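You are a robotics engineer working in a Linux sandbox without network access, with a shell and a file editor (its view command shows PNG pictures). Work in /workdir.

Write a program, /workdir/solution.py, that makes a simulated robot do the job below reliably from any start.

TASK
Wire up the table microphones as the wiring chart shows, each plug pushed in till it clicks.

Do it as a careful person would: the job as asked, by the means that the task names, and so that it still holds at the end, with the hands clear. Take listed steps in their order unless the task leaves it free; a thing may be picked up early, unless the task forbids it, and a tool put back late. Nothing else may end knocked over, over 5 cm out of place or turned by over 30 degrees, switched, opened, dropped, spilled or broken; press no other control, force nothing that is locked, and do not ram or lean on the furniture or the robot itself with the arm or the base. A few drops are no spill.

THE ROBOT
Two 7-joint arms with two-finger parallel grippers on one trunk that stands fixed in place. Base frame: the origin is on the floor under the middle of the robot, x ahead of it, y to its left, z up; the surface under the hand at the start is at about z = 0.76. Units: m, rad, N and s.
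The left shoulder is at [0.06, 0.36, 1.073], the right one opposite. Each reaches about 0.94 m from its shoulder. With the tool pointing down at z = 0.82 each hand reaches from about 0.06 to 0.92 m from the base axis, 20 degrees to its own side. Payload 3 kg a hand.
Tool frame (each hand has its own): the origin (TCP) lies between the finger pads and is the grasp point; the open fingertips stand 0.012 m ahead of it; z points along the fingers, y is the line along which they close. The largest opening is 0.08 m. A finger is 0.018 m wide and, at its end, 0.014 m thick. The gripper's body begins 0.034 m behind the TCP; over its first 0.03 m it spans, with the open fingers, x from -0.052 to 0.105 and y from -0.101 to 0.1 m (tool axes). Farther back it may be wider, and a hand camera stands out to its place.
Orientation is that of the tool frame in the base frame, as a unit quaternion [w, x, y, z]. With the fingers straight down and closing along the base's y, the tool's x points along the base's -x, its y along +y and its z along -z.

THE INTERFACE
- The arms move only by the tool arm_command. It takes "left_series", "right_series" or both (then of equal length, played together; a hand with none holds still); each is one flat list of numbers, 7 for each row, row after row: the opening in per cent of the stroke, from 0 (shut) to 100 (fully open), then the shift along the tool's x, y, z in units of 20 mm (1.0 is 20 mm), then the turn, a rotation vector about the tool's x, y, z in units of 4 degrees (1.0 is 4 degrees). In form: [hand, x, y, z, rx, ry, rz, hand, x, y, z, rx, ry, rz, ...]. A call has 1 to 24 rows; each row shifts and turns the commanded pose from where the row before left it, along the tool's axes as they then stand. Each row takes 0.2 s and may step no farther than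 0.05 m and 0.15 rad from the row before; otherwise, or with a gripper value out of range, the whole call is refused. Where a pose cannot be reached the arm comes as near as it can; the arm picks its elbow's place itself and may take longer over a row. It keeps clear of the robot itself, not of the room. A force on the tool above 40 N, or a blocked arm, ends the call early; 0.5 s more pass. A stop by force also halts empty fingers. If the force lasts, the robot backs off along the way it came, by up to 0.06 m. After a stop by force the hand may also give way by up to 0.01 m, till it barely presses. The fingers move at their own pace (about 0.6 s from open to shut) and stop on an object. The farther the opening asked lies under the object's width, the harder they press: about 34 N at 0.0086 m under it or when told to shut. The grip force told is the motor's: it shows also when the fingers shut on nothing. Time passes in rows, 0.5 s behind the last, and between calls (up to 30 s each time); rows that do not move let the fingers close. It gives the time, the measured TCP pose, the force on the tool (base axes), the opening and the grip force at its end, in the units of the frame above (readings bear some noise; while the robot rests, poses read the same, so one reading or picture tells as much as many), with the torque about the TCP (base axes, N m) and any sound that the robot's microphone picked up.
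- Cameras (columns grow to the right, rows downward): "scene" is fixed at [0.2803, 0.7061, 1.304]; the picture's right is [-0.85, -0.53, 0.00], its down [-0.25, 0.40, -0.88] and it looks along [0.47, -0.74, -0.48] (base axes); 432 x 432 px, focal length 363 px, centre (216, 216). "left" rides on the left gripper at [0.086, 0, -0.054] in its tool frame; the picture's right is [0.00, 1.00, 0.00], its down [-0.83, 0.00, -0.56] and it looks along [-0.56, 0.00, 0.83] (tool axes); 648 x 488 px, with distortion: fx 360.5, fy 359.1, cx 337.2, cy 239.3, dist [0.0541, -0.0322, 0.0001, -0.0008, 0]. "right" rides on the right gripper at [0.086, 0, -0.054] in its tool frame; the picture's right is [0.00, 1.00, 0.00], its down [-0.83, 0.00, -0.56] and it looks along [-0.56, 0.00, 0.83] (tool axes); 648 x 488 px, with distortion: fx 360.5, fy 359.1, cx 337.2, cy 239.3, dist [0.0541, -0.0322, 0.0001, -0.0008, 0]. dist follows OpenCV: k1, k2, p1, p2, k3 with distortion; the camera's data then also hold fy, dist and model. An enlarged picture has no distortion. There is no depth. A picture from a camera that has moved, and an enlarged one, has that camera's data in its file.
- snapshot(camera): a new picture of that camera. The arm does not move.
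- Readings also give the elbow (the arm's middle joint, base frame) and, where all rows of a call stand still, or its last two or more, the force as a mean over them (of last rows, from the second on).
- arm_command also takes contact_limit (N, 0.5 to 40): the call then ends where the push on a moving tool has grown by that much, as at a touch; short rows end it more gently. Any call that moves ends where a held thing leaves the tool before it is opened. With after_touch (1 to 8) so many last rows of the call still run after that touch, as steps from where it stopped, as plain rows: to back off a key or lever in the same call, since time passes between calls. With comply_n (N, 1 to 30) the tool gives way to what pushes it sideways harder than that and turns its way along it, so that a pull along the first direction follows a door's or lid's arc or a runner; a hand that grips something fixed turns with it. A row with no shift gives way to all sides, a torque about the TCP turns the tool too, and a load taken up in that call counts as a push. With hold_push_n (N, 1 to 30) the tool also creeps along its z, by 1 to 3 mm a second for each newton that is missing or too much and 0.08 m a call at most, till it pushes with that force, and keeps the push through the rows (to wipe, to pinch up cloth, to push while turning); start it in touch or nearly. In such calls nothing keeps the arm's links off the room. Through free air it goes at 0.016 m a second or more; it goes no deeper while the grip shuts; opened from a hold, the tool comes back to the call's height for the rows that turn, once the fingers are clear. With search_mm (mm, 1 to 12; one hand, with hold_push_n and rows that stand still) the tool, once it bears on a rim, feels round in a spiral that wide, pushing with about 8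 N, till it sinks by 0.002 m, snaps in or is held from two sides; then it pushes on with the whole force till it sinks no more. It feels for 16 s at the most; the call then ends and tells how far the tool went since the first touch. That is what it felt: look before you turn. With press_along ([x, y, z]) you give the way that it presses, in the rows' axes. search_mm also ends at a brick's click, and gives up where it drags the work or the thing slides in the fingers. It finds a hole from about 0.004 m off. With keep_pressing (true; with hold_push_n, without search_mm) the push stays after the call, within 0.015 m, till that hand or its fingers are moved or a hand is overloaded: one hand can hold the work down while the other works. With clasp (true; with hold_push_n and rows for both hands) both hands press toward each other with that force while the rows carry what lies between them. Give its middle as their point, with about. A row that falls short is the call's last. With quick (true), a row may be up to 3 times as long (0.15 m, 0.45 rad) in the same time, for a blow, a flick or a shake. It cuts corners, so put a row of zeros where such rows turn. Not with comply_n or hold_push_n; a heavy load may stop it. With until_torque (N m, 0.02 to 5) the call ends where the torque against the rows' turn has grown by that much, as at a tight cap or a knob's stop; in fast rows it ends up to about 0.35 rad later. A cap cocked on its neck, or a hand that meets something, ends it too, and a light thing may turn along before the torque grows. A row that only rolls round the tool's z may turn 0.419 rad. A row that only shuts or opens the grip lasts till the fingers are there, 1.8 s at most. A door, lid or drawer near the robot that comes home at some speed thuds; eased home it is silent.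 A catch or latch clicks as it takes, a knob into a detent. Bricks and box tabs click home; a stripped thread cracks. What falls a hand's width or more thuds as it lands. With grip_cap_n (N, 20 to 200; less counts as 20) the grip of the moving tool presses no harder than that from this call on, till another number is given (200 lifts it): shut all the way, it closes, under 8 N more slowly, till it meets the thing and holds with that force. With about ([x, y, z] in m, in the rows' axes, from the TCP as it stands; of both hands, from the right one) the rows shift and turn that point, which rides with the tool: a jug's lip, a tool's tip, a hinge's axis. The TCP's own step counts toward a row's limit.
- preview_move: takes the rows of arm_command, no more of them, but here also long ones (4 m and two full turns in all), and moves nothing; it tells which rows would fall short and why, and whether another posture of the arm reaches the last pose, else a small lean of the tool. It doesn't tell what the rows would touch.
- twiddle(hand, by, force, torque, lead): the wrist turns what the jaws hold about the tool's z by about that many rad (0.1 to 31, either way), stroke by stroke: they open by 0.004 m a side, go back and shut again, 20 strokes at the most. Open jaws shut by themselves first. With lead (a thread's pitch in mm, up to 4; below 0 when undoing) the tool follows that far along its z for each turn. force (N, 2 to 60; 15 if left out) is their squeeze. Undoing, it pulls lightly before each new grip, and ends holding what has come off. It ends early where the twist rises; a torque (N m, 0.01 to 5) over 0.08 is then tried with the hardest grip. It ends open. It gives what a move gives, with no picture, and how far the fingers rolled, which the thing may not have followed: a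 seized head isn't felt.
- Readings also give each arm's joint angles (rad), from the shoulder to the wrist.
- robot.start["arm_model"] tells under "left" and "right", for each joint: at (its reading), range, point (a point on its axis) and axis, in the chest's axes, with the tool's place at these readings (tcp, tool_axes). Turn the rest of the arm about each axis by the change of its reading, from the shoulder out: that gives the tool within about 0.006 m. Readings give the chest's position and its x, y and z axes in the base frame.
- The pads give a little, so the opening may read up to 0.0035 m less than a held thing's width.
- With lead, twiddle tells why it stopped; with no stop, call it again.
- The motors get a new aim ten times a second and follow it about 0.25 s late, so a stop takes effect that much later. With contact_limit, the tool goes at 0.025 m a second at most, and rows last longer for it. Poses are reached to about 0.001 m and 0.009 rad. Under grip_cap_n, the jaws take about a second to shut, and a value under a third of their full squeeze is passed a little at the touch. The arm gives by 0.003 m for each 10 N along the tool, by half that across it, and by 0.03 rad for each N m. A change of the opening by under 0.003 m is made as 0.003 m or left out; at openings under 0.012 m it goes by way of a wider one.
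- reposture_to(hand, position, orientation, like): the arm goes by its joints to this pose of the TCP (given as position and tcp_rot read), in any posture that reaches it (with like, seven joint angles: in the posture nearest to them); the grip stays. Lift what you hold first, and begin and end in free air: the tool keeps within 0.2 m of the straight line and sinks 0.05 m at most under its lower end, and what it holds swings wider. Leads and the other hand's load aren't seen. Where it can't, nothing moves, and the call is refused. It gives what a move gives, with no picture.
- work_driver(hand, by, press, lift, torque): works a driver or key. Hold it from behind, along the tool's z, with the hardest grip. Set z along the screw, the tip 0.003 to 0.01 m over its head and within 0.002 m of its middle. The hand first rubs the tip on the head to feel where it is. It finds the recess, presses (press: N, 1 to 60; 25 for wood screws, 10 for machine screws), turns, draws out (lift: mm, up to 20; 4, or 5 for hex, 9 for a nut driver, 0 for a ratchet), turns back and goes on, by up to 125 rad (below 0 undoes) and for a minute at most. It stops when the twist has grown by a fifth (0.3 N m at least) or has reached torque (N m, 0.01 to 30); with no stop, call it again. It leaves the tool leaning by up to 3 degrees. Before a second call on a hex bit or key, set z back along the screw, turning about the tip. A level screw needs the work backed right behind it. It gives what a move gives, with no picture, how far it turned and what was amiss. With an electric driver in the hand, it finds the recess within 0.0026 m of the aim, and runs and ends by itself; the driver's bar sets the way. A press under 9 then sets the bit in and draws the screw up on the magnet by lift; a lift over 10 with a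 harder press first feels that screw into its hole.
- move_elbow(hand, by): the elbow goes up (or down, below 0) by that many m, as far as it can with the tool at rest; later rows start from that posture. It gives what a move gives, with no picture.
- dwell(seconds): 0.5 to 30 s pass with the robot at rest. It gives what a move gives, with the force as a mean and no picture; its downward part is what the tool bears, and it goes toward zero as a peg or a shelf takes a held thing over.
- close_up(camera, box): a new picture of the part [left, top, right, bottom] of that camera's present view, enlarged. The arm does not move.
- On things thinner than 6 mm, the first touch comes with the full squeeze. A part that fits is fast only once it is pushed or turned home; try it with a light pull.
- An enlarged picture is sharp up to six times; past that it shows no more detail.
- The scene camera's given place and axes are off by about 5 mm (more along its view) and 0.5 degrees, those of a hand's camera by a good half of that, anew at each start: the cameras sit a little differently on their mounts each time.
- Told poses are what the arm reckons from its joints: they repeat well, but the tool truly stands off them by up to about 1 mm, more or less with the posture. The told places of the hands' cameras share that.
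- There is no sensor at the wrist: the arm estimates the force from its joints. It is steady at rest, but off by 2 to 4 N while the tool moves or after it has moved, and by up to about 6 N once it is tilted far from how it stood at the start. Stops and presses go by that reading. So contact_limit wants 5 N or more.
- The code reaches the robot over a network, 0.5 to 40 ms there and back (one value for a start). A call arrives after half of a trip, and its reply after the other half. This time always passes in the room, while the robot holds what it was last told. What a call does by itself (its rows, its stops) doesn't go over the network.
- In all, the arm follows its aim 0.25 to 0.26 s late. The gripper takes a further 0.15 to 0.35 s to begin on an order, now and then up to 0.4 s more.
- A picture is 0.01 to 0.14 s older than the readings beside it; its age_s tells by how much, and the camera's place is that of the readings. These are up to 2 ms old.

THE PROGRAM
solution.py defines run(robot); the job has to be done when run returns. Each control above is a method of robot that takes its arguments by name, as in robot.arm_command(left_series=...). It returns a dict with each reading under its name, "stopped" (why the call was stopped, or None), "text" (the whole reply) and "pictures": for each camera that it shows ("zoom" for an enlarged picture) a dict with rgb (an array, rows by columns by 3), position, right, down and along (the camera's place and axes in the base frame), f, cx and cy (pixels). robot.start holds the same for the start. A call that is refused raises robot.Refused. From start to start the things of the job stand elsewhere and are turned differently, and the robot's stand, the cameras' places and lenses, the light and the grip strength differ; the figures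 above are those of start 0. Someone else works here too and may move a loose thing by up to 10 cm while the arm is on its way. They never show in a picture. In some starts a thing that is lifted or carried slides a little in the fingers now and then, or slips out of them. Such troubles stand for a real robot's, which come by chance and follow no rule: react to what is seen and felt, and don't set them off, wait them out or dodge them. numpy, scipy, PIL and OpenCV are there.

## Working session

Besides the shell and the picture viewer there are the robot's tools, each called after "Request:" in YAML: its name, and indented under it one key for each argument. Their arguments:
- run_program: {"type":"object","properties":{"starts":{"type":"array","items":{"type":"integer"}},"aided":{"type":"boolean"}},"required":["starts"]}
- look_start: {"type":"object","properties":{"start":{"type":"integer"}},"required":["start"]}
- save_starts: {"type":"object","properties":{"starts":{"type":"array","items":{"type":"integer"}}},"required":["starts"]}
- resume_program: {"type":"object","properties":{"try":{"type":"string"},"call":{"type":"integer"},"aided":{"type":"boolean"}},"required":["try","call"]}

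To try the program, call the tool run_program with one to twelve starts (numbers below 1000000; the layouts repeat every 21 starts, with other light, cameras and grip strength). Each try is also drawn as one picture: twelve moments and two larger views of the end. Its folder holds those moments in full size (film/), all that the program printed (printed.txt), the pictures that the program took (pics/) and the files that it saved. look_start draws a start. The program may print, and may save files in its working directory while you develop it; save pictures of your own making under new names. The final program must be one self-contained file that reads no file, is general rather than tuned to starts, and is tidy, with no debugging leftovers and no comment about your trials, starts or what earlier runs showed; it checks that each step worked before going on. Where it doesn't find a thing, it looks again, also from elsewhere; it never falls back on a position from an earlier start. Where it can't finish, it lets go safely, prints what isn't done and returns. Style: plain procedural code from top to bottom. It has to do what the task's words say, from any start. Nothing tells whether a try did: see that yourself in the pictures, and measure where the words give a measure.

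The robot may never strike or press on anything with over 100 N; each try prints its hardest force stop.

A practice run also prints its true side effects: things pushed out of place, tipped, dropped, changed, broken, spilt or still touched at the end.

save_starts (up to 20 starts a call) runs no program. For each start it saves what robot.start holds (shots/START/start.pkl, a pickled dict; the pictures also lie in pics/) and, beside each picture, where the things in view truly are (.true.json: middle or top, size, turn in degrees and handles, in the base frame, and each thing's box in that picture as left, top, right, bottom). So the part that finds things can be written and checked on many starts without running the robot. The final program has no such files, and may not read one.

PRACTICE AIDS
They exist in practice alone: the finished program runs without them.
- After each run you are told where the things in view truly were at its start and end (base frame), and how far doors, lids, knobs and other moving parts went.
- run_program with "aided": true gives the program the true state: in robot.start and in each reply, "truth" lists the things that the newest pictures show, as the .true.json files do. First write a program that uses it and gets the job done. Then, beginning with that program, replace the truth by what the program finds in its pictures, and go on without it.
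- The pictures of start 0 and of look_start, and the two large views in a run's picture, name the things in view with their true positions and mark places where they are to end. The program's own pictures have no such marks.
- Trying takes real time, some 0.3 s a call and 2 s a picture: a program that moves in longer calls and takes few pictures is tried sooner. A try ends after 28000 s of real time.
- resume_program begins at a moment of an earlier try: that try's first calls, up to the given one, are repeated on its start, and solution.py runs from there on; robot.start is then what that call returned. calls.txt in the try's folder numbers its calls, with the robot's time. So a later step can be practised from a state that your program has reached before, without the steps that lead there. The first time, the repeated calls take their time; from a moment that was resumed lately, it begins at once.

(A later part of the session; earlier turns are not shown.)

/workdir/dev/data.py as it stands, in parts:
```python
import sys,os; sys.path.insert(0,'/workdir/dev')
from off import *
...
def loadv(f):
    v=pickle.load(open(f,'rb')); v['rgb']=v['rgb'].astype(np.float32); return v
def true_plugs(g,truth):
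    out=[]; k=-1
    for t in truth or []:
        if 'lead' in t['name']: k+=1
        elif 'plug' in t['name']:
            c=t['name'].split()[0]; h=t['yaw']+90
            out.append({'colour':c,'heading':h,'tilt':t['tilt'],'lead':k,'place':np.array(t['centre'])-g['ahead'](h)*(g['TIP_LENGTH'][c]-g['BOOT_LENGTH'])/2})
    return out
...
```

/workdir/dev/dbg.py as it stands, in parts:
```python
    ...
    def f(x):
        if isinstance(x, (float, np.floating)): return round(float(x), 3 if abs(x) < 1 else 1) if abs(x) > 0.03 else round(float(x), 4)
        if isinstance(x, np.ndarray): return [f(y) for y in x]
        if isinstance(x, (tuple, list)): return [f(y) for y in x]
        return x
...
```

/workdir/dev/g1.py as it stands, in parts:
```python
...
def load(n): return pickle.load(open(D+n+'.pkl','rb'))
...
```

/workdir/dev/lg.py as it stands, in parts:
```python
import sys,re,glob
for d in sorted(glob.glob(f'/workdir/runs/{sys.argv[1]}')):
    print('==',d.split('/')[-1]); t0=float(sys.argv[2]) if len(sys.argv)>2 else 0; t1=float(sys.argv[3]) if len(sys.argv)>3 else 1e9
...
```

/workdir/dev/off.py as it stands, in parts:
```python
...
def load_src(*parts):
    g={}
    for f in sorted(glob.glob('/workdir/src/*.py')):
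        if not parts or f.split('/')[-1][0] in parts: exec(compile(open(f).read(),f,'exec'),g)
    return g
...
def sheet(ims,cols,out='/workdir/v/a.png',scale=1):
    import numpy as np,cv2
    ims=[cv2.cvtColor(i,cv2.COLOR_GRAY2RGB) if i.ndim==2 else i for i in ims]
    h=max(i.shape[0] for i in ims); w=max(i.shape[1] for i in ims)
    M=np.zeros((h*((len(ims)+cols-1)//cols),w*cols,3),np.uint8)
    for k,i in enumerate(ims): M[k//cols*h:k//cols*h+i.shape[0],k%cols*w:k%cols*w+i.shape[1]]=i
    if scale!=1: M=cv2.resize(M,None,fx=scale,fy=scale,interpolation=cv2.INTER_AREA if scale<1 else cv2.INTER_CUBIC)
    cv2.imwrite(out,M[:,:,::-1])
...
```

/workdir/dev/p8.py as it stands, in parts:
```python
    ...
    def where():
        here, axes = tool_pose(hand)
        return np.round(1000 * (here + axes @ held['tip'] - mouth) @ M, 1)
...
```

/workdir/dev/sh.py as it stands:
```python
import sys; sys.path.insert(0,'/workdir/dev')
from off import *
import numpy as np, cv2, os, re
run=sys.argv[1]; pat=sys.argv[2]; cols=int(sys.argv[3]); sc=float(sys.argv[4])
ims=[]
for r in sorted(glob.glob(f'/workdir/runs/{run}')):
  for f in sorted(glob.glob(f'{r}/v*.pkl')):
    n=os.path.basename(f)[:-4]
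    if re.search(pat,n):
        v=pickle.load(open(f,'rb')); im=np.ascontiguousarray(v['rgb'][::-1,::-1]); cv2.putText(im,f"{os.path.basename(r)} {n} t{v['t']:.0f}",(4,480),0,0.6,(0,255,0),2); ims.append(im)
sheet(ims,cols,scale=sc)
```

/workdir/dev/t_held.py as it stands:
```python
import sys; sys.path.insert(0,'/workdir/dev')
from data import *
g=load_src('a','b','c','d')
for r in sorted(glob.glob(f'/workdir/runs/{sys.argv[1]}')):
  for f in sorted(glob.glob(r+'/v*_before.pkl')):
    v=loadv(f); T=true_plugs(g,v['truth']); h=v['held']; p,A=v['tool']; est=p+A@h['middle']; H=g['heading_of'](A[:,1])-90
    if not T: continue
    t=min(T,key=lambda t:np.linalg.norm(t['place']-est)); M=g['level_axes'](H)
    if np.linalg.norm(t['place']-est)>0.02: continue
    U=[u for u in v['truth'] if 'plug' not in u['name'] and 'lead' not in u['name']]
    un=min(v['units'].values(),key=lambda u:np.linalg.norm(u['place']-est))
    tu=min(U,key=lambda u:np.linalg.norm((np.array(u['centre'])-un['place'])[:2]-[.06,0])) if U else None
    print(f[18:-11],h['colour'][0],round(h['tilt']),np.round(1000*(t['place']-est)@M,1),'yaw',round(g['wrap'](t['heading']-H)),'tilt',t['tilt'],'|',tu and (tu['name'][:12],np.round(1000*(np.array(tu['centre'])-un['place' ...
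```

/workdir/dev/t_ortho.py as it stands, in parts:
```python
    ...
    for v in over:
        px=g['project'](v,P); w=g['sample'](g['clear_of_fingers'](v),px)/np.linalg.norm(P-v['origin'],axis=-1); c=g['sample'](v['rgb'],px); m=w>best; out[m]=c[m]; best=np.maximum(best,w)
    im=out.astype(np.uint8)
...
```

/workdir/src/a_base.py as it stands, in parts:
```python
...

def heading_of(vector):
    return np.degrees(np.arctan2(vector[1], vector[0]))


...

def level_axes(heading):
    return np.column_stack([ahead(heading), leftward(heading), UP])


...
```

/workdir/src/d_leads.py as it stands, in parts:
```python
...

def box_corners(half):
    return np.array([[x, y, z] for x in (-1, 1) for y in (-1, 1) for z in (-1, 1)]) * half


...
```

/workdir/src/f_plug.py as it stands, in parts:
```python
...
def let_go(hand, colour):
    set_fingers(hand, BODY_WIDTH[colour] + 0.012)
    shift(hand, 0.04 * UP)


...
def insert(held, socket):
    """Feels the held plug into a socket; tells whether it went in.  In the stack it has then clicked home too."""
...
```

```bash
cd /workdir && python3 dev/lg.py '030_start4[46]' | cut -c1-260
```

```text
== 030_start44

[23|7|c16] rake c12.0 left .70 -.03 .77 .62 -.04 .77
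[41|10|c26] rake c14.0 left .69 .16 .77 .62 .18 .77
[56|13|c36] S1 IN L30 c12 @0.63,-0.10,-90
[77|18|c50] rake c16.0 left .60 -.03 .77 .66 -.02 .77
[94|21|c60] S1 IN R20 c8 @0.69,-0.09,-88 way1 t4.0>4.5 |side27 -0,0.6,0 sq7:-6/-12.8*
[156|30|c108] LINE L30 c2 @0.64,0.16,88 t5.9 push 9:13 11:12 14:10*
[199|37|c142] S1 OUT R20 c3 @0.60,-0.24,100 t5.4>7.0 |side43 -0,0.0,6 sq7:-5/12.5*
[255|46|c188] S2 IN R10 c4 @0.65,-0.40,-92 t2.3 t2.2 t3.4 t-0.8 t1.1 t0.7 t4.6
[333|53|c248] rake c12.0 right .59 -.22 .77 .59 -.28 .77
[350|56|c258] NONE
[365|62|c271] move_plug c12.9 .52 -.28 -131.5 left 10 10 .00 .00 1.0 .58 -.04 142.0 |hov 0.15
[385|66|c280] NONE
[401|72|c293] rake c16.0 left .55 -.20 .77 .60 -.23 .77
[423|75|c304] NONE
[439|81|c317] rake c18.0 right .58 -.26 .77 .58 -.20 .77
[459|84|c328] NONE
[474|90|c341] rake c2.0 left .57 -.17 .77 .62 -.20 .77
[495|93|c352] NONE
[502|96|c358] move_plug c6.7 .60 -.50 -88.5 right 20 0 .00 .00 .0 .64 -.62 -91.2
[528|101|c377] S2 OUT R20 c3 @0.69,-0.30,80 |sock -3,-3,3 t9.1 |side107 f0.41 0,0.7,-1 sq7:-6/14.5*
[581|110|c421] S3 IN R20 c0 @0.64,-0.56,-96 t6.3 |side116 -0,1.4,-0 sq6:-7/-14.6*
[633|119|c461] S4 IN R10 c6 @0.68,-0.21,154 |hov 0.26
[654|124|c473] S4 IN R10r c10 @0.68,-0.21,154 |hov 0.22
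[674|129|c485] S4 IN R10r c10 @0.75,-0.62,-94 t2.2 t2.1 t1.1 t2.4 t2.2 t0.7 t1.2
[747|136|c542] S4 IN R20 c9 @0.64,-0.62,-112 t7.2 |side142 1,0.8,-1 sq5:-8/-14.0*
[804|145|c586] rake c12.0 right .72 -.41 .77 .62 -.38 .77
[822|148|c596] S3 OUT R20 c1 @0.60,-0.33,110 t7.0 |side154 -2,0.1,0 sq7:-5/14.2*
[885|157|c643] move_plug c7.3 .59 .27 103.0 left 20 0 .00 .00 .0 .66 .35 86.1
[912|162|c663] USB L30 c4 @0.65,0.03,-96 t2.5 push 4:9 6:11 8:9*
[949|169|c694] call box USB L20 c0 @0.66,0.32,73 way1 t3.1 push 7:12 7:16 10:12*
[988|176|c725] REC L30 c6 @0.60,0.16,84 t1.9 push 7:14 7:17 11:14*
[1026|183|c758] recorder IN L20 c5 @0.62,-0.10,-93 |hov 0.40 t3.3 push 16:21 17:22 19:22 t8.4 push 16:18 17:22 19:21 t10.2 push 14:22 16:21 18:19 t12.8 push 16:-0 18:-0 18:7 t13.2 push 18:13 18:20 20:24 t13.1 push 14:-0 17:-0 19:0 t12.6 push 15:-0 17:-1 18:-1
[1170|190|c867] recorder IN L20 c0 @0.58,-0.02,-102 |sock 20,8,-5 |hov 0.38 t2.1 push 15:22 18:20 18:24 t10.3 push 14:21 15:25 16:27 t5.0 push 17:20 17:23 20:19 t13.6 push 15:-0 17:-1 18:-1 t13.4 push 16:-0 17:-0 20:-0 t13.1 push 15:-0 17:-0 19:-1 t13.0 push 1
[1308|198|c974] recorder IN L20 c0 @0.58,0.06,-102 |SOCKET NOT SEEN
[1319|204|c986] recorder IN L20 c0 @0.58,0.06,-103 |sock 21,8,-6 |hov 0.39 t6.0 push 15:24 16:24 18:24 t7.2 push 16:24 18:23 20:24 t9.1 push 14:23 17:19 20:20 t13.9 push 15:-1 17:-1 19:-1 t13.6 push 15:-1 18:-1 19:3 t12.1 push 14:0 17:-0 18:-0 t12.9 push 16:1 
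[1458|212|c1091] recorder IN L20 c0 @0.61,0.01,-110 |sock 20,5,-5 |hov 0.38 t3.4 push 16:22 18:23 20:18 t11.0 push 16:18 17:20 18:24 t7.0 push 13:22 15:18 20:14 t13.2 push 15:-1 18:-1 19:-1 t13.2 push 15:0 17:-1 18:-2 t13.4 push 15:0 17:-0 18:-0 t12.5 push 14:
[1598|220|c1195] recorder IN L20 c0 @0.59,0.05,-136 |sock 21,4,-5 |hov 0.37 t3.6 push 15:24 17:22 18:26 t4.7 push 15:25 18:25 20:20 t6.0 push 16:20 17:21 19:21 t13.9 push 16:-0 17:-1 19:5 t14.4 push 16:-0 18:-1 t13.7 push 16:-2 17:-2 19:1 t15.0 push 17:-2 18:-
[1743|228|c1306] recorder IN L20 c0 @0.60,0.17,-134 |sock 21,4,-6 |hov 0.35 t3.2 push 16:20 17:22 19:22 t5.8 push 16:24 17:23 18:25 t4.0 push 15:23 17:21 19:21 t13.7 push 16:-1 17:-2 19:4 t13.8 push 16:-0 18:-1 19:2 t14.1 push 16:-0 18:-1 t13.5 push 16:-1 18:-
[1890|236|c1416] recorder IN L20 c0 @0.64,0.12,-130 |sock 22,2,-5 |hov 0.34 t5.4 push 15:20 17:21 18:23 t7.2 push 15:24 18:22 19:22 t2.6 push 14:20 16:19 19:21 t12.4 push 15:-1 17:-1 18:-2 t13.0 push 14:-0 16:-1 18:2 t13.3 push 15:-2 17:-1 18:2 t13.1 push 18:3
[2029|244|c1521] recorder IN L20 c0 @0.67,0.08,-133 |sock 22,2,-6 |hov 0.35 t2.9 push 17:21 18:22 18:13 t5.6 push 15:23 17:25 18:21 t1.1 push 16:20 18:13 18:13 t5.7 push 18:20 18:18 18:22 t2.5 push 18:23 18:23 18:22 t12.5 push 15:-1 17:-1 18:1 t12.6 push 14:-1
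[2193|252|c1654] recorder IN L30 c1 @0.67,0.16,-150 |sock 23,0,-5 |hov 0.38 t12.1 push 15:18 16:20 18:21 t7.9 push 16:13 17:19 20:14 t10.8 push 14:14 16:17 18:17 t11.6 push 16:15 18:20 19:19 t10.0 push 15:17 18:20 20:14 t5.2 push 15:20 18:20 20:21 t-0.2 push 1
[2347|260|c1772] rake c12.0 left .71 .29 .77 .71 .20 .77 |END 10
== 030_start46

[25|7|c16] rake c12.0 left .74 .05 .77 .64 .05 .77
[42|10|c26] S1 IN L20 c11 @0.67,-0.04,-67 |hov 0.42 t2.9>5.1 |side16 -3,0.8,-7 sq8:-2/-9.5*
[106|19|c74] rake c14.0 left .70 .18 .77 .62 .18 .77
[121|22|c84] LINE L30 c4 @0.64,0.25,72 w15.4 t-0.2 push 6:17 8:18 10:17*
[164|29|c117] S1 OUT R20 c3 @0.65,-0.14,96 |sock 0,3,-1 t6.7 |side35 0,-1.2,3 sq7:-4/13.8*
[223|38|c163] S2 IN R20 c1 @0.66,-0.29,-86 t6.7 |side44 0,-0.8,-1 sq7:-4/-12.9*
[280|47|c207] S2 OUT R20 c3 @0.62,-0.23,90 t8.7 |side53 0,0.2,1 sq5:-7/14.4*
[333|56|c247] S3 IN R20 c0 @0.62,-0.44,-100 t9.2 |side62 1,0.1,0 sq5:-7/-14.2*
[388|65|c290] move_plug c6.9 .75 -.48 -85.5 right 10 10 .00 .00 1.0 .64 -.64 -104.3 w15.6
[415|70|c310] S3 OUT R20 c1 @0.73,-0.33,72 t4.3>5.9 |side76 -1,-0.6,2 sq8:-4/14.0*
[474|79|c356] S4 IN R20 c0 @0.64,-0.60,-102 t7.9 |side85 1,1.0,-1 sq5:-7/-14.4*
[530|88|c397] move_plug c6.9 .61 .02 -88.5 left 20 0 .00 .00 .0 .58 -.09 -107.8 w15.6
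[556|93|c417] USB L30 c2 @0.68,0.22,70 |hov 0.41 t2.4 push 4:21 4:26 4:30 t2.1 push 3:19 3:23 4:27 t2.4 push 3:17 4:20 5:27 t2.9 push 4:17 4:21 5:26 t2.1 push 4:20 4:24 5:29 t2.6 push 3:22 3:26 3:28 t0.8 push 1:19 1:25 2:28
[676|100|c517] USB L30 c4 @0.61,0.23,77 t3.5 push 4:21 4:26 4:29 t3.8 push 4:20 4:24 4:32 t1.8 push 5:18 5:22 6:26 t4.5 push 6:22 6:25 7:33 t3.6 push 6:17 6:22 6:28 t4.6 push 5:21 5:24 5:30 t2.8 push 3:20 3:26 3:28
[799|107|c618] USB L30 c3 @0.67,0.27,73 |hov 0.41 t3.3 push 5:14 7:14 10:13*
[835|114|c646] call box USB L20 c2 @0.57,-0.07,-104 t2.7 push 6:15 6:20 10:16*
[875|121|c679] NONE
[888|127|c692] NONE
[902|133|c705] NONE |END 10
```

```bash
cd /workdir
python3 dev/t_held.py '030_*' | sed 's/| None//' | awk '{printf "%s ; ", $0; if (NR%2==0) print ""}' | sed 's/start//g; s/  */ /g'; python3 - <<'E'
import pickle
v=pickle.load(open('/workdir/runs/030_start42/v078_before.pkl','rb')) if __import__('os').path.exists('/workdir/runs/030_start42/v078_before.pkl') else None
print(v and v['truth'][:3])
E
ls runs/030_start42 | sed -n 68,110p | tr '\n' ' '
```

```text
42/v014 b 30 [-1. -0.1 0.1] yaw -1 tilt 90 ; 42/v026 b 30 [-0.6 0.1 0.5] yaw 0 tilt 90 ; 
42/v033 b 20 [-2.6 -0.2 0.7] yaw 0 tilt 90 ; 42/v042 b 20 [ 0.1 -0.1 -0.6] yaw 0 tilt 90 ; 
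42/v051 b 20 [-2.3 0.7 0.1] yaw 1 tilt 90 ; 42/v060 b 20 [ 0.7 0.3 -0. ] yaw 0 tilt 90 ; 
42/v069 b 10 [ 0.9 0.6 -1.4] yaw 1 tilt 90 ; 42/v076 b 20 [-3. 0.4 2.1] yaw -141 tilt 92 ; 
42/v088 b 10 [-4.1 0.1 1.7] yaw -12 tilt 90 ; 42/v100 b 20 [-3.1 0.1 0.3] yaw 180 tilt 92 ; 
42/v116 b 20 [-14. 1.6 7.8] yaw -98 tilt 101 ; 42/v131 b 10 [-9.5 1. 4.8] yaw -94 tilt 103 ; 
42/v146 w 30 [-0.6 0.3 0. ] yaw 0 tilt 90 ; 42/v153 w 20 [ 0.6 -0.2 0.1] yaw -1 tilt 90 ; 
42/v160 r 30 [ 2.7 0.2 -0.6] yaw 0 tilt 90 ; 42/v167 r 20 [ 3.2 0. -0.2] yaw 0 tilt 90 ; 
43/v014 b 20 [ 1.2 -0. -0.1] yaw 0 tilt 90 ; 43/v024 b 30 [-1. 0.6 -0.5] yaw 1 tilt 90 ; 
43/v031 b 10 [-1.3 -0. -0.8] yaw 1 tilt 90 ; 43/v038 b 20 [-2.6 -0.1 0.1] yaw 1 tilt 90 ; 
43/v048 b 20 [-0.4 0. 0.4] yaw 0 tilt 90 ; 43/v075 b 20 [-1.5 -0.7 -0.2] yaw 0 tilt 90 ; 
43/v084 b 20 [-3.1 -0.1 0.3] yaw 0 tilt 90 ; 43/v094 w 30 [-0.1 0.4 -0.3] yaw 0 tilt 90 ; 
43/v101 w 20 [ 1.1 -0.8 0.5] yaw -1 tilt 90 ; 43/v108 r 30 [ 1.2 -0. 0.5] yaw 0 tilt 90 ; 
43/v115 r 20 [-1. -0.1 0.6] yaw 0 tilt 90 ; 44/v025 b 20 [ 2.5 0.2 -0.1] yaw 0 tilt 90 ; 
44/v034 b 30 [-0.7 -0.3 0.3] yaw 1 tilt 90 ; 44/v041 b 20 [ 0.1 -0.1 0.4] yaw 0 tilt 90 ; 
44/v050 b 10 [ 0. -0.2 -0. ] yaw 0 tilt 90 ; 44/v105 b 20 [-2.1 -0.3 0.9] yaw 0 tilt 93 ; 
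44/v114 b 20 [0.3 0. 0.3] yaw 0 tilt 90 ; 44/v166 w 30 [ 0.3 -0.1 -0.7] yaw -1 tilt 90 ; 
44/v173 w 20 [-0.9 -0.6 -0. ] yaw 0 tilt 90 ; 44/v180 r 30 [ 1.7 -0.9 1.1] yaw 0 tilt 90 ; 
44/v187 r 20 [ 2.5 -1. 0.1] yaw 0 tilt 90 ; 44/v195 r 20 [ 2.5 -0.6 -0.2] yaw 0 tilt 90 ; 
44/v209 r 21 [ 2.2 -1.1 -0.5] yaw -1 tilt 90 ; 44/v217 r 20 [ 2.6 -0.4 -0.3] yaw 0 tilt 90 ; 
44/v225 r 20 [ 3.1 -1.2 0.1] yaw 0 tilt 90 ; 44/v233 r 20 [ 3.7 -0.7 0.5] yaw 0 tilt 91 ; 
44/v241 r 20 [ 4.3 -0.5 0.4] yaw -1 tilt 90 ; 44/v249 r 20 [ 4.2 -0.3 0.6] yaw 0 tilt 90 ; 
44/v257 r 30 [-3.2 -1. 0.7] yaw 0 tilt 90 ; 46/v014 b 20 [-0.5 -0.1 0.1] yaw 0 tilt 90 ; 
46/v026 b 30 [ 2.7 -0.4 1. ] yaw 0 tilt 91 ; 46/v051 b 20 [-0.1 -0.3 0.2] yaw 0 tilt 90 ; 
46/v060 b 20 [-0.3 -0.6 -0.3] yaw -1 tilt 90 ; 46/v074 b 20 [ 0.5 -1.2 -0.4] yaw 1 tilt 90 ; 
46/v083 b 20 [ 0.5 -0.8 0.5] yaw -1 tilt 91 ; 46/v097 w 30 [ 0.1 -0.1 -1.6] yaw 0 tilt 94 ; 
46/v104 w 30 [ 0.5 -0.5 -2.1] yaw 0 tilt 97 ; 46/v111 w 30 [-0.3 0.3 0.3] yaw 0 tilt 90 ; 
46/v118 w 20 [-0.8 0.1 -0.6] yaw -1 tilt 90 ; None
v061_front.pkl v062_side.pkl v063_over.pkl v064_over.pkl v065_over.pkl v066_socket.pkl v067_hover.pkl v068_lifted.pkl v069_before.pkl v070_over.pkl v071_over.pkl v072_over.pkl v073_socket.pkl v074_hover.pkl v075_lifted.pkl v076_before.pkl v077_over.pkl v078_over.pkl v079_over.pkl v080_socket.pkl v081_hover.pkl v082_over.pkl v083_over.pkl v084_over.pkl v085_socket.pkl v086_hover.pkl v087_lifted.pkl v088_before.pkl v089_front.pkl v090_side.pkl v091_over.pkl v092_over.pkl v093_over.pkl v094_over.pkl v095_over.pkl v096_over.pkl v097_socket.pkl v098_hover.pkl v099_lifted.pkl v100_before.pkl v101_front.pkl v102_side.pkl v103_side.pkl 
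```

```bash
cd /workdir && grep -h "touch\|gripped\|carry\|socket" runs/030_start42/log.txt | sed -n '/^\[39[0-9]\|^\[4[0-6][0-9]/p' | cut -c1-170; echo; grep -h "touch\|gripped\|carry\|socket" runs/030_start44/log.txt | sed -n '/^\[2[6-9][0-9]|\|^\[3[0-3][0-9]|/p' | cut -c1-170; python3 dev/sh.py 030_start42 'v0(66|67|68|69|70|71|73|74|76)' 3 0.7
```

```text
[396|67|c295]   gripped 0.0156 [-2.2, -0.378, 12.4] [[0.721, -0.325, 0.779], 81.4, 10.1, -10.0] [-0.4, -0.9, 0.2]
[398|68|c297]   carry way 0 0.0196
[406|69|c303]    touch -2.2 0 0 [0.4, 0.4, -1.1] False
[410|69|c308]    touch -0.654 0 -1.0 [0.2, 0.5, -0.3] False
[415|69|c313]    touch -0.655 0 1.0 [-0.1, 0.6, -0.1] False
[419|69|c317]    touch -0.581 1.0 0 [-0.4, -0.5, -0.1] False
[424|69|c322]    touch 0.536 -1.0 0 [1.6, -1.3, -1.2] False
[428|69|c325]    touch -0.97 0 -2.3 [-0.2, -1.8, 0.3] False
[431|69|c328]    touch -2.3 0 2.3 [0.3, -1.6, 0.4] False
[434|69|c330]   carry way 0 0.0253
[455|73|c342]   socket seat 3 OUT right moved [0.477, -19.4] turned 11.0
[465|74|c348]   gripped 0.0125 [0.366, 0.145, 14.9] [[0.578, -0.401, 0.781], 116.9, 20.0, 0.081] [-0.8, -0.3, 1.1]
[466|75|c350]   carry way 0 0.0122

[268|48|c197]   gripped 0.015 [-1.7, 0.07, 12.4] [[0.653, -0.398, 0.778], -91.3, 10.1, 0.195] [0.8, 0.7, 0.1]
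[269|49|c199]   carry way 0 0.037
[277|50|c205]    touch 2.3 0 0 [-1.7, 0.5, 0.7] False
[283|50|c210]    touch 2.2 0 -1.0 [-2.4, -0.2, -0.9] False
[289|50|c215]    touch 3.4 0 1.0 [1.0, 1.1, -0.7] False
[294|50|c220]    touch -0.821 1.0 0 [-0.7, -0.1, -0.9] False
[299|50|c225]    touch 1.1 -1.0 0 [-0.4, 0.3, -0.2] False
[303|50|c229]    touch 0.656 0 -2.3 [-0.9, -0.6, -0.2] False
[309|50|c234]    touch 4.6 0 2.3 [2.7, 1.1, -2.9] False
[312|50|c236]   carry way 0 0.041
```

View /workdir/v/a.png

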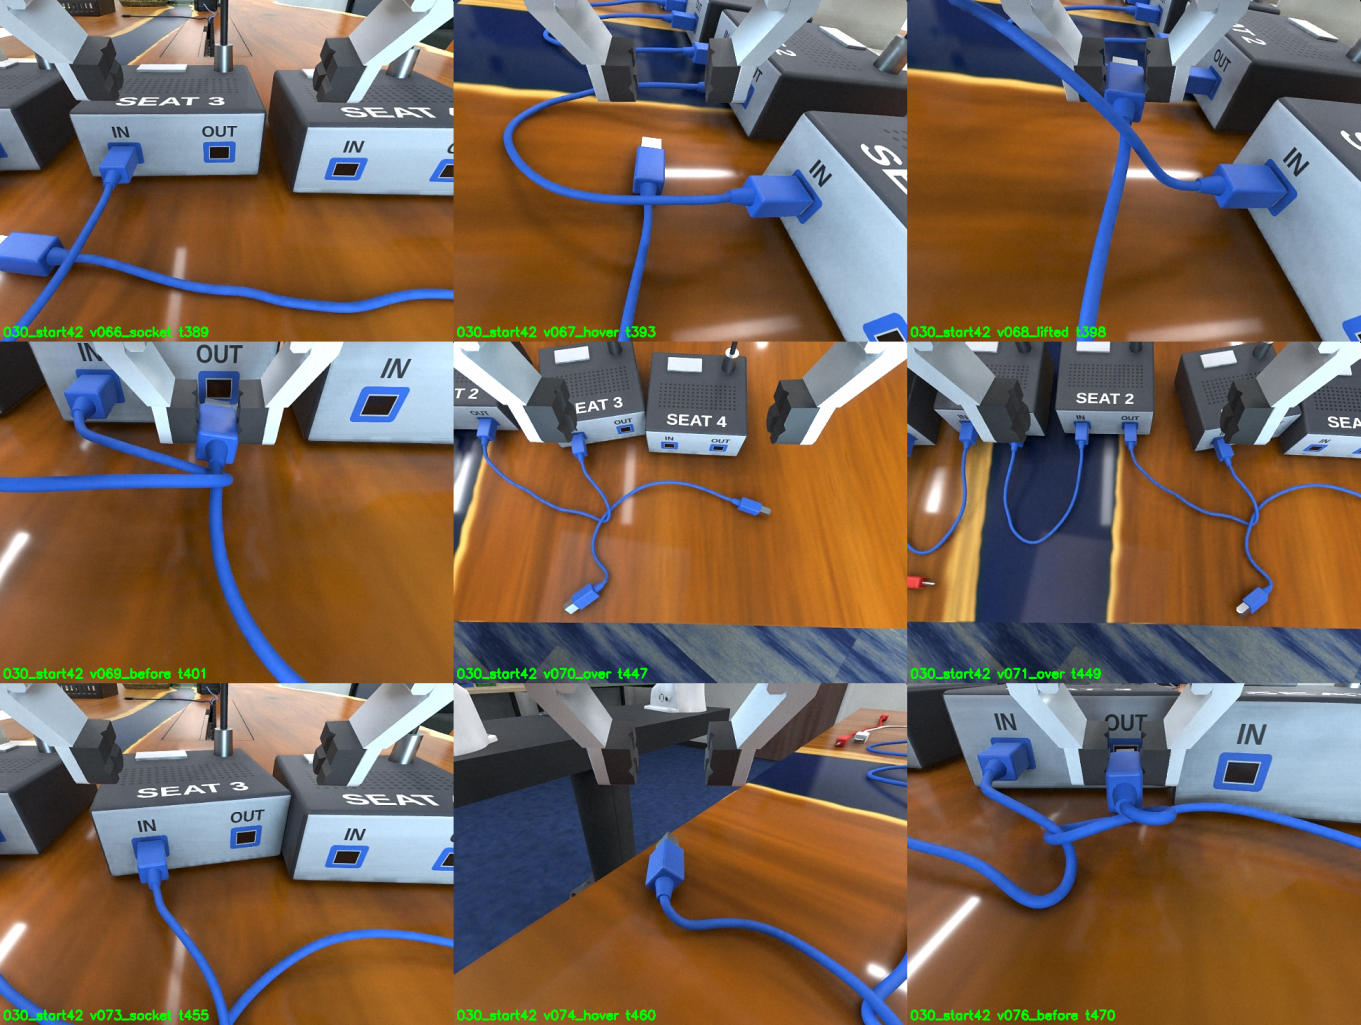

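```bash
cd /workdir && cat dev/t_ortho.py; cat > dev/maps.py <<'E'
# maps.py RUN [regex on first view number] : true-colour top views of each scan
import sys,re; sys.path.insert(0,'/workdir/dev')
from data import *
g=load_src('a','b','c','d'); S=g['state']
r=glob.glob(f'/workdir/runs/{sys.argv[1]}')[0]; want=[int(x) for x in sys.argv[2].split(',')]; cols=int(sys.argv[3]) if len(sys.argv)>3 else 2
fs={int(f.split('/')[-1][1:4]):f for f in glob.glob(r+'/v*.pkl')}
ims=[]
for n in want:
    V=[]; k=n
    while k in fs and fs[k].endswith('over.pkl') and len(V)<6: V.append(loadv(fs[k])); k-=1
    ys=[v['origin'][1] for v in V]
    x,y=np.meshgrid(np.arange(0.90,0.48,-0.001),np.arange(max(ys)+0.22,min(ys)-0.25,-0.001),indexing='ij'); P=np.dstack([x,y,0*x+0.765])
    best=np.full(x.shape,9.0); im=np.zeros(x.shape+(3,),np.uint8)
    for v in V:
        px=g['project'](v,P); d=np.where(g['sample'](g['clear_of_fingers'](v),px)>.99,np.linalg.norm(P-v['origin'],axis=-1),9); m=d<best
        im[m]=g['sample'](v['rgb'],px)[m]; best=np.minimum(best,d)
    cv2.putText(im,f"v{n} t{V[0]['t']:.0f} y0={max(ys)+0.22:.2f}",(4,410),0,0.6,(0,255,0),2); ims.append(im)
sheet(ims,cols,scale=float(sys.argv[4]) if len(sys.argv)>4 else 0.8)
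E
python3 dev/maps.py 030_start46 7,10,19,22,88,93,100,107,114,121 2 0.8
```

```text
import sys; sys.path.insert(0,'/workdir/dev')
from data import *
g=load_src(); ims=[]
x,y=np.meshgrid(np.arange(0.90,0.50,-0.0015),np.arange(0.54,-0.74,-0.0015),indexing='ij'); P=np.dstack([x,y,np.full_like(x,0.765)])
for s in range(int(sys.argv[1]),int(sys.argv[2])):
    over,units,plugs=layout(g,s); print(s,units is not None,len(plugs),end='; ')
    best=np.zeros(x.shape); out=np.zeros(x.shape+(3,))
    for v in over:
        px=g['project'](v,P); w=g['sample'](g['clear_of_fingers'](v),px)/np.linalg.norm(P-v['origin'],axis=-1); c=g['sample'](v['rgb'],px); m=w>best; out[m]=c[m]; best=np.maximum(best,w)
    im=out.astype(np.uint8)
    for u in (units or {}).values():
        a=[u['place']+k*u['size'][1]/2*g['leftward'](u['heading']) for k in (-1,1)]
        cv2.line(im,*[(int((0.54-p[1])/0.0015),int((0.9-p[0])/0.0015)) for p in a],(0,255,0),1)
    cv2.putText(im,str(s),(4,20),0,0.7,(255,255,0),2); ims.append(im)
sheet(ims,2)
```

View /workdir/v/a.png

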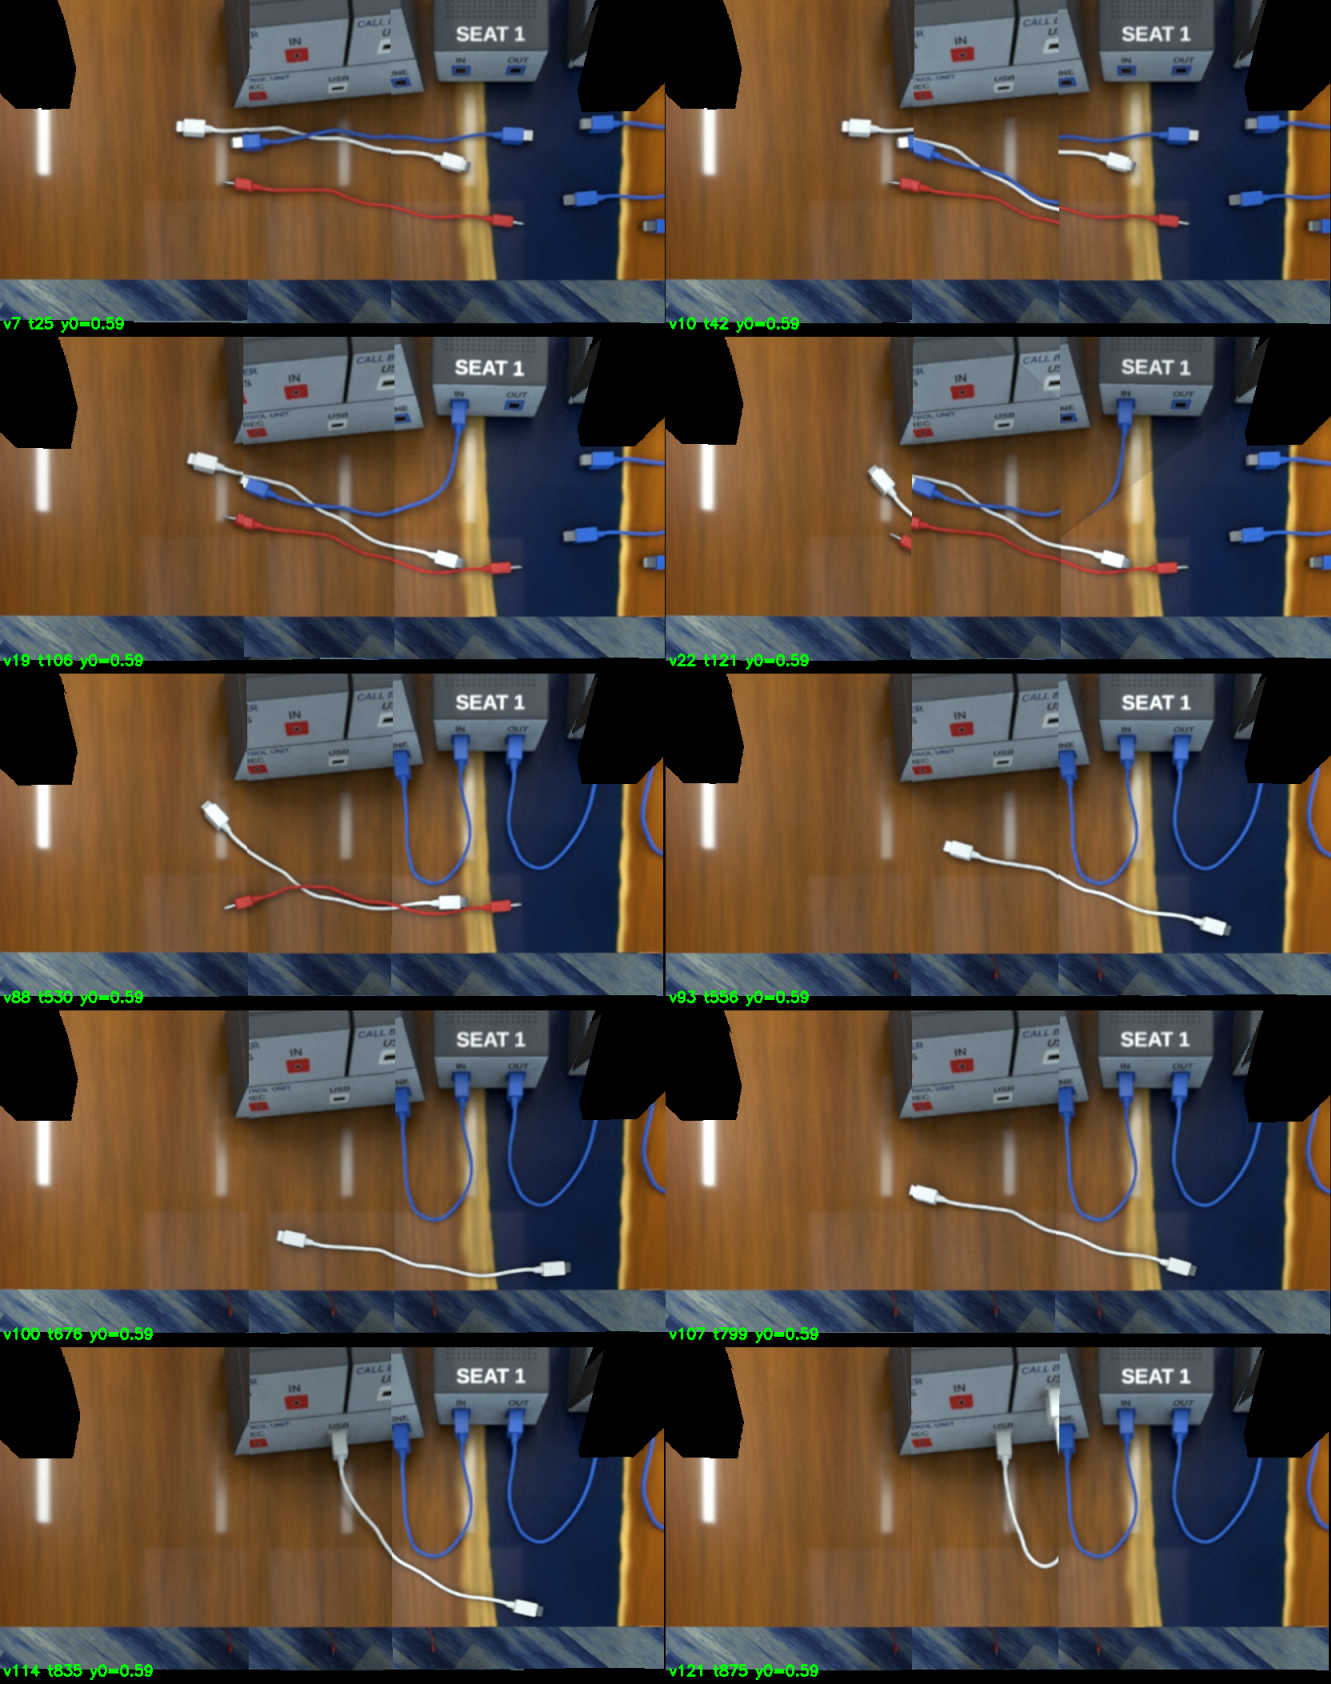

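```bash
cd /workdir && python3 dev/sh.py 030_start46 'v0(89|90|91|92|95|96|97)|v10(2|3)' 3 0.7; python3 - <<'E'
import sys; sys.path.insert(0,'/workdir/dev')
from data import *
for n in (89,90,91,95,96,97,102,103,104):
    v=loadv(glob.glob(f'/workdir/runs/030_start46/v{n:03d}*')[0])
    print(n,[(t['name'][:3],t['centre'],t['yaw'],t['tilt']) for t in v['truth'] if 'plug' in t['name'] and t['name'][0] in 'rw'])
E
```

```text
89 [('red', [0.613, 0.29, 0.767], 17.0, 88), ('red', [0.609, -0.034, 0.766], -174.0, 90), ('whi', [0.718, 0.323, 0.766], -48.0, 90), ('whi', [0.614, 0.031, 0.766], -178.0, 90)]
90 [('red', [0.611, 0.29, 0.767], 13.0, 85), ('red', [0.582, -0.021, 0.774], 153.0, 59), ('whi', [0.718, 0.324, 0.766], -40.0, 90), ('whi', [0.614, 0.032, 0.808], -178.0, 90)]
91 [('red', [0.353, 0.147, 0.006], -104.0, 90), ('red', [0.512, 0.371, 0.007], -76.0, 88), ('whi', [0.679, 0.222, 0.766], -17.0, 90), ('whi', [0.585, -0.089, 0.766], 163.0, 90)]
95 [('red', [0.353, 0.147, 0.006], -104.0, 90), ('red', [0.512, 0.371, 0.007], -76.0, 88), ('whi', [0.679, 0.222, 0.766], -17.0, 90), ('whi', [0.585, -0.089, 0.766], 163.0, 90)]
96 [('red', [0.353, 0.147, 0.006], -104.0, 90), ('red', [0.512, 0.371, 0.007], -76.0, 88), ('whi', [0.678, 0.222, 0.807], -17.0, 90), ('whi', [0.586, -0.085, 0.766], 163.0, 90)]
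97 [('red', [0.353, 0.147, 0.006], -104.0, 90), ('red', [0.512, 0.371, 0.007], -76.0, 88), ('whi', [0.731, 0.167, 0.783], -84.0, 94), ('whi', [0.585, -0.087, 0.766], 170.0, 90)]
102 [('red', [0.353, 0.147, 0.006], -104.0, 90), ('red', [0.512, 0.371, 0.007], -76.0, 88), ('whi', [0.615, 0.226, 0.766], -12.0, 90), ('whi', [0.577, -0.095, 0.766], -176.0, 90)]
103 [('red', [0.353, 0.147, 0.006], -104.0, 90), ('red', [0.512, 0.371, 0.007], -76.0, 88), ('whi', [0.615, 0.226, 0.807], -12.0, 97), ('whi', [0.578, -0.092, 0.766], 177.0, 90)]
104 [('red', [0.353, 0.147, 0.006], -104.0, 90), ('red', [0.512, 0.371, 0.007], -76.0, 88), ('whi', [0.731, 0.167, 0.782], -84.0, 97), ('whi', [0.578, -0.085, 0.766], 171.0, 90)]
```

View /workdir/v/a.png

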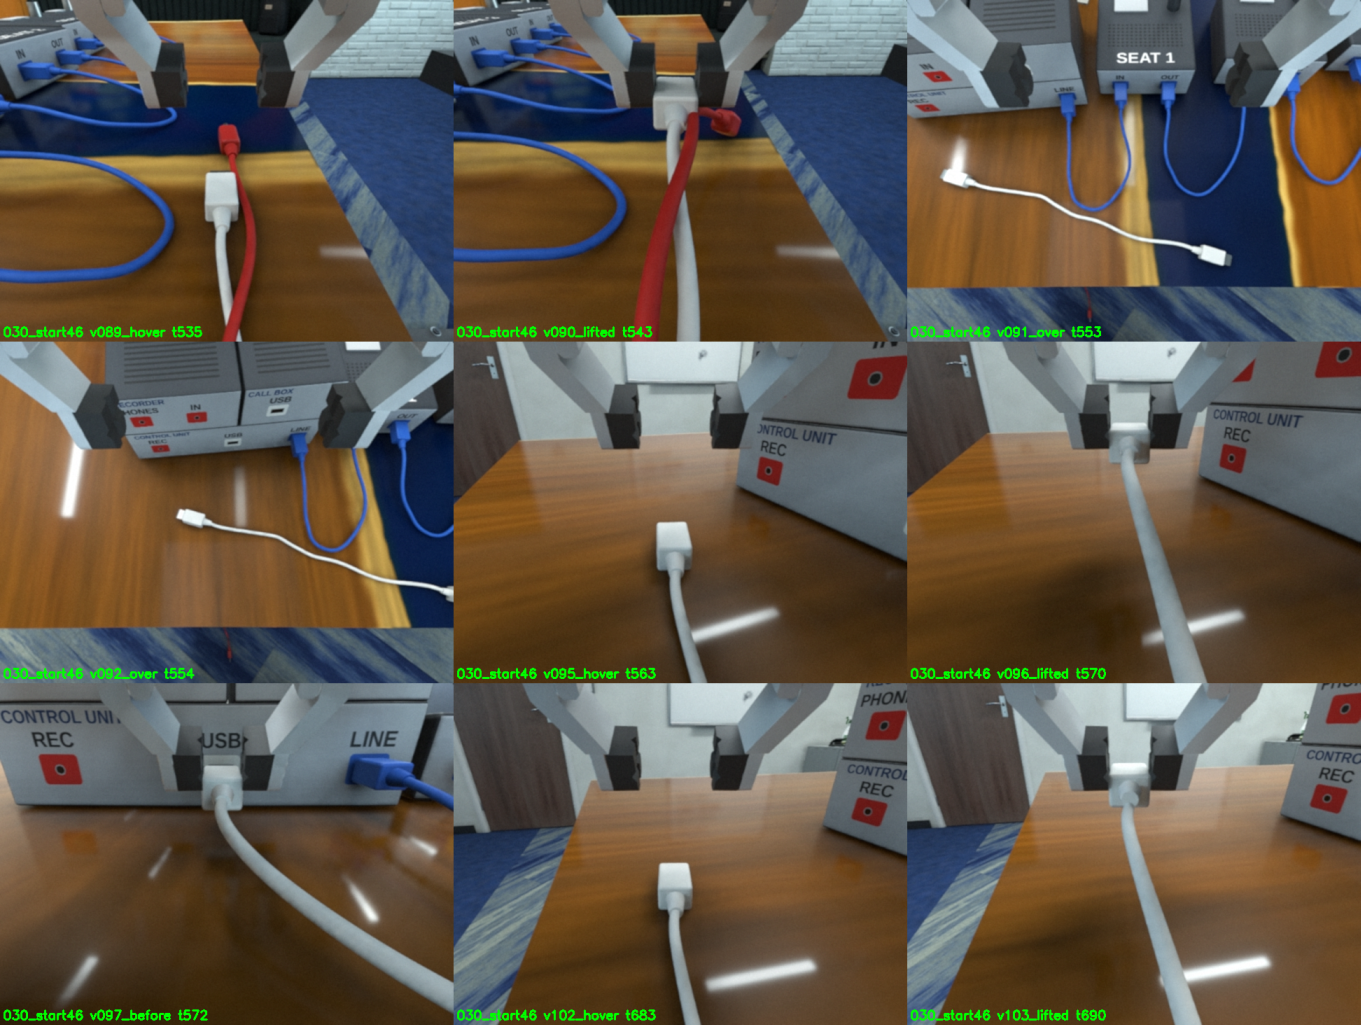

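```bash
cd /workdir && cat > dev/t_zoomheld.py <<'E'
import sys; sys.path.insert(0,'/workdir/dev')
from data import *
g=load_src('a','b','c','d'); ims=[]
for spec in sys.argv[1:]:
    r,n=spec.split(':'); f=glob.glob(f'/workdir/runs/*{r}/v{int(n):03d}_*.pkl')[-1]; v=loadv(f); h=v['held']; p,A=v['tool']
    est=p+A@h['middle']; H=g['heading_of'](A[:,1])-90; M=g['level_axes'](H)
    c=g['project'](v,est[None])[0]; x0,y0=int(c[0])-55,int(c[1])-65
    im=cv2.resize(v['rgb'][y0:y0+110,x0:x0+110].astype(np.uint8),None,fx=3,fy=3,interpolation=cv2.INTER_CUBIC)
    C=est+g['box_corners'](np.array([.026,g['BODY_WIDTH'][h['colour']],.013])/2)@M.T
    for q in g['project'](v,C): cv2.circle(im,(int((q[0]-x0+.5)*3),int((q[1]-y0+.5)*3)),2,(0,255,0),-1)
    T=true_plugs(g,v['truth']); t=min(T,key=lambda t:np.linalg.norm(t['place']-est)) if T else None
    im=np.ascontiguousarray(im[::-1,::-1]); cv2.putText(im,f"{spec[-9:]} {t and t['tilt']} {t and np.round(1000*(t['place']-est)@M,1)}",(2,322),0,0.45,(255,255,0),1); ims.append(im)
sheet(ims,4)
E
python3 dev/t_zoomheld.py 030_start46:96 030_start46:97 030_start46:103 030_start46:104 030_start46:111 030_start46:118 026_start32:149 030_start44:105 030_start42:69 030_start42:76 030_start42:88 030_start42:33 030_start44:187 030_start44:180 030_start42:160 030_start46:26
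```

```text
(no output)
```

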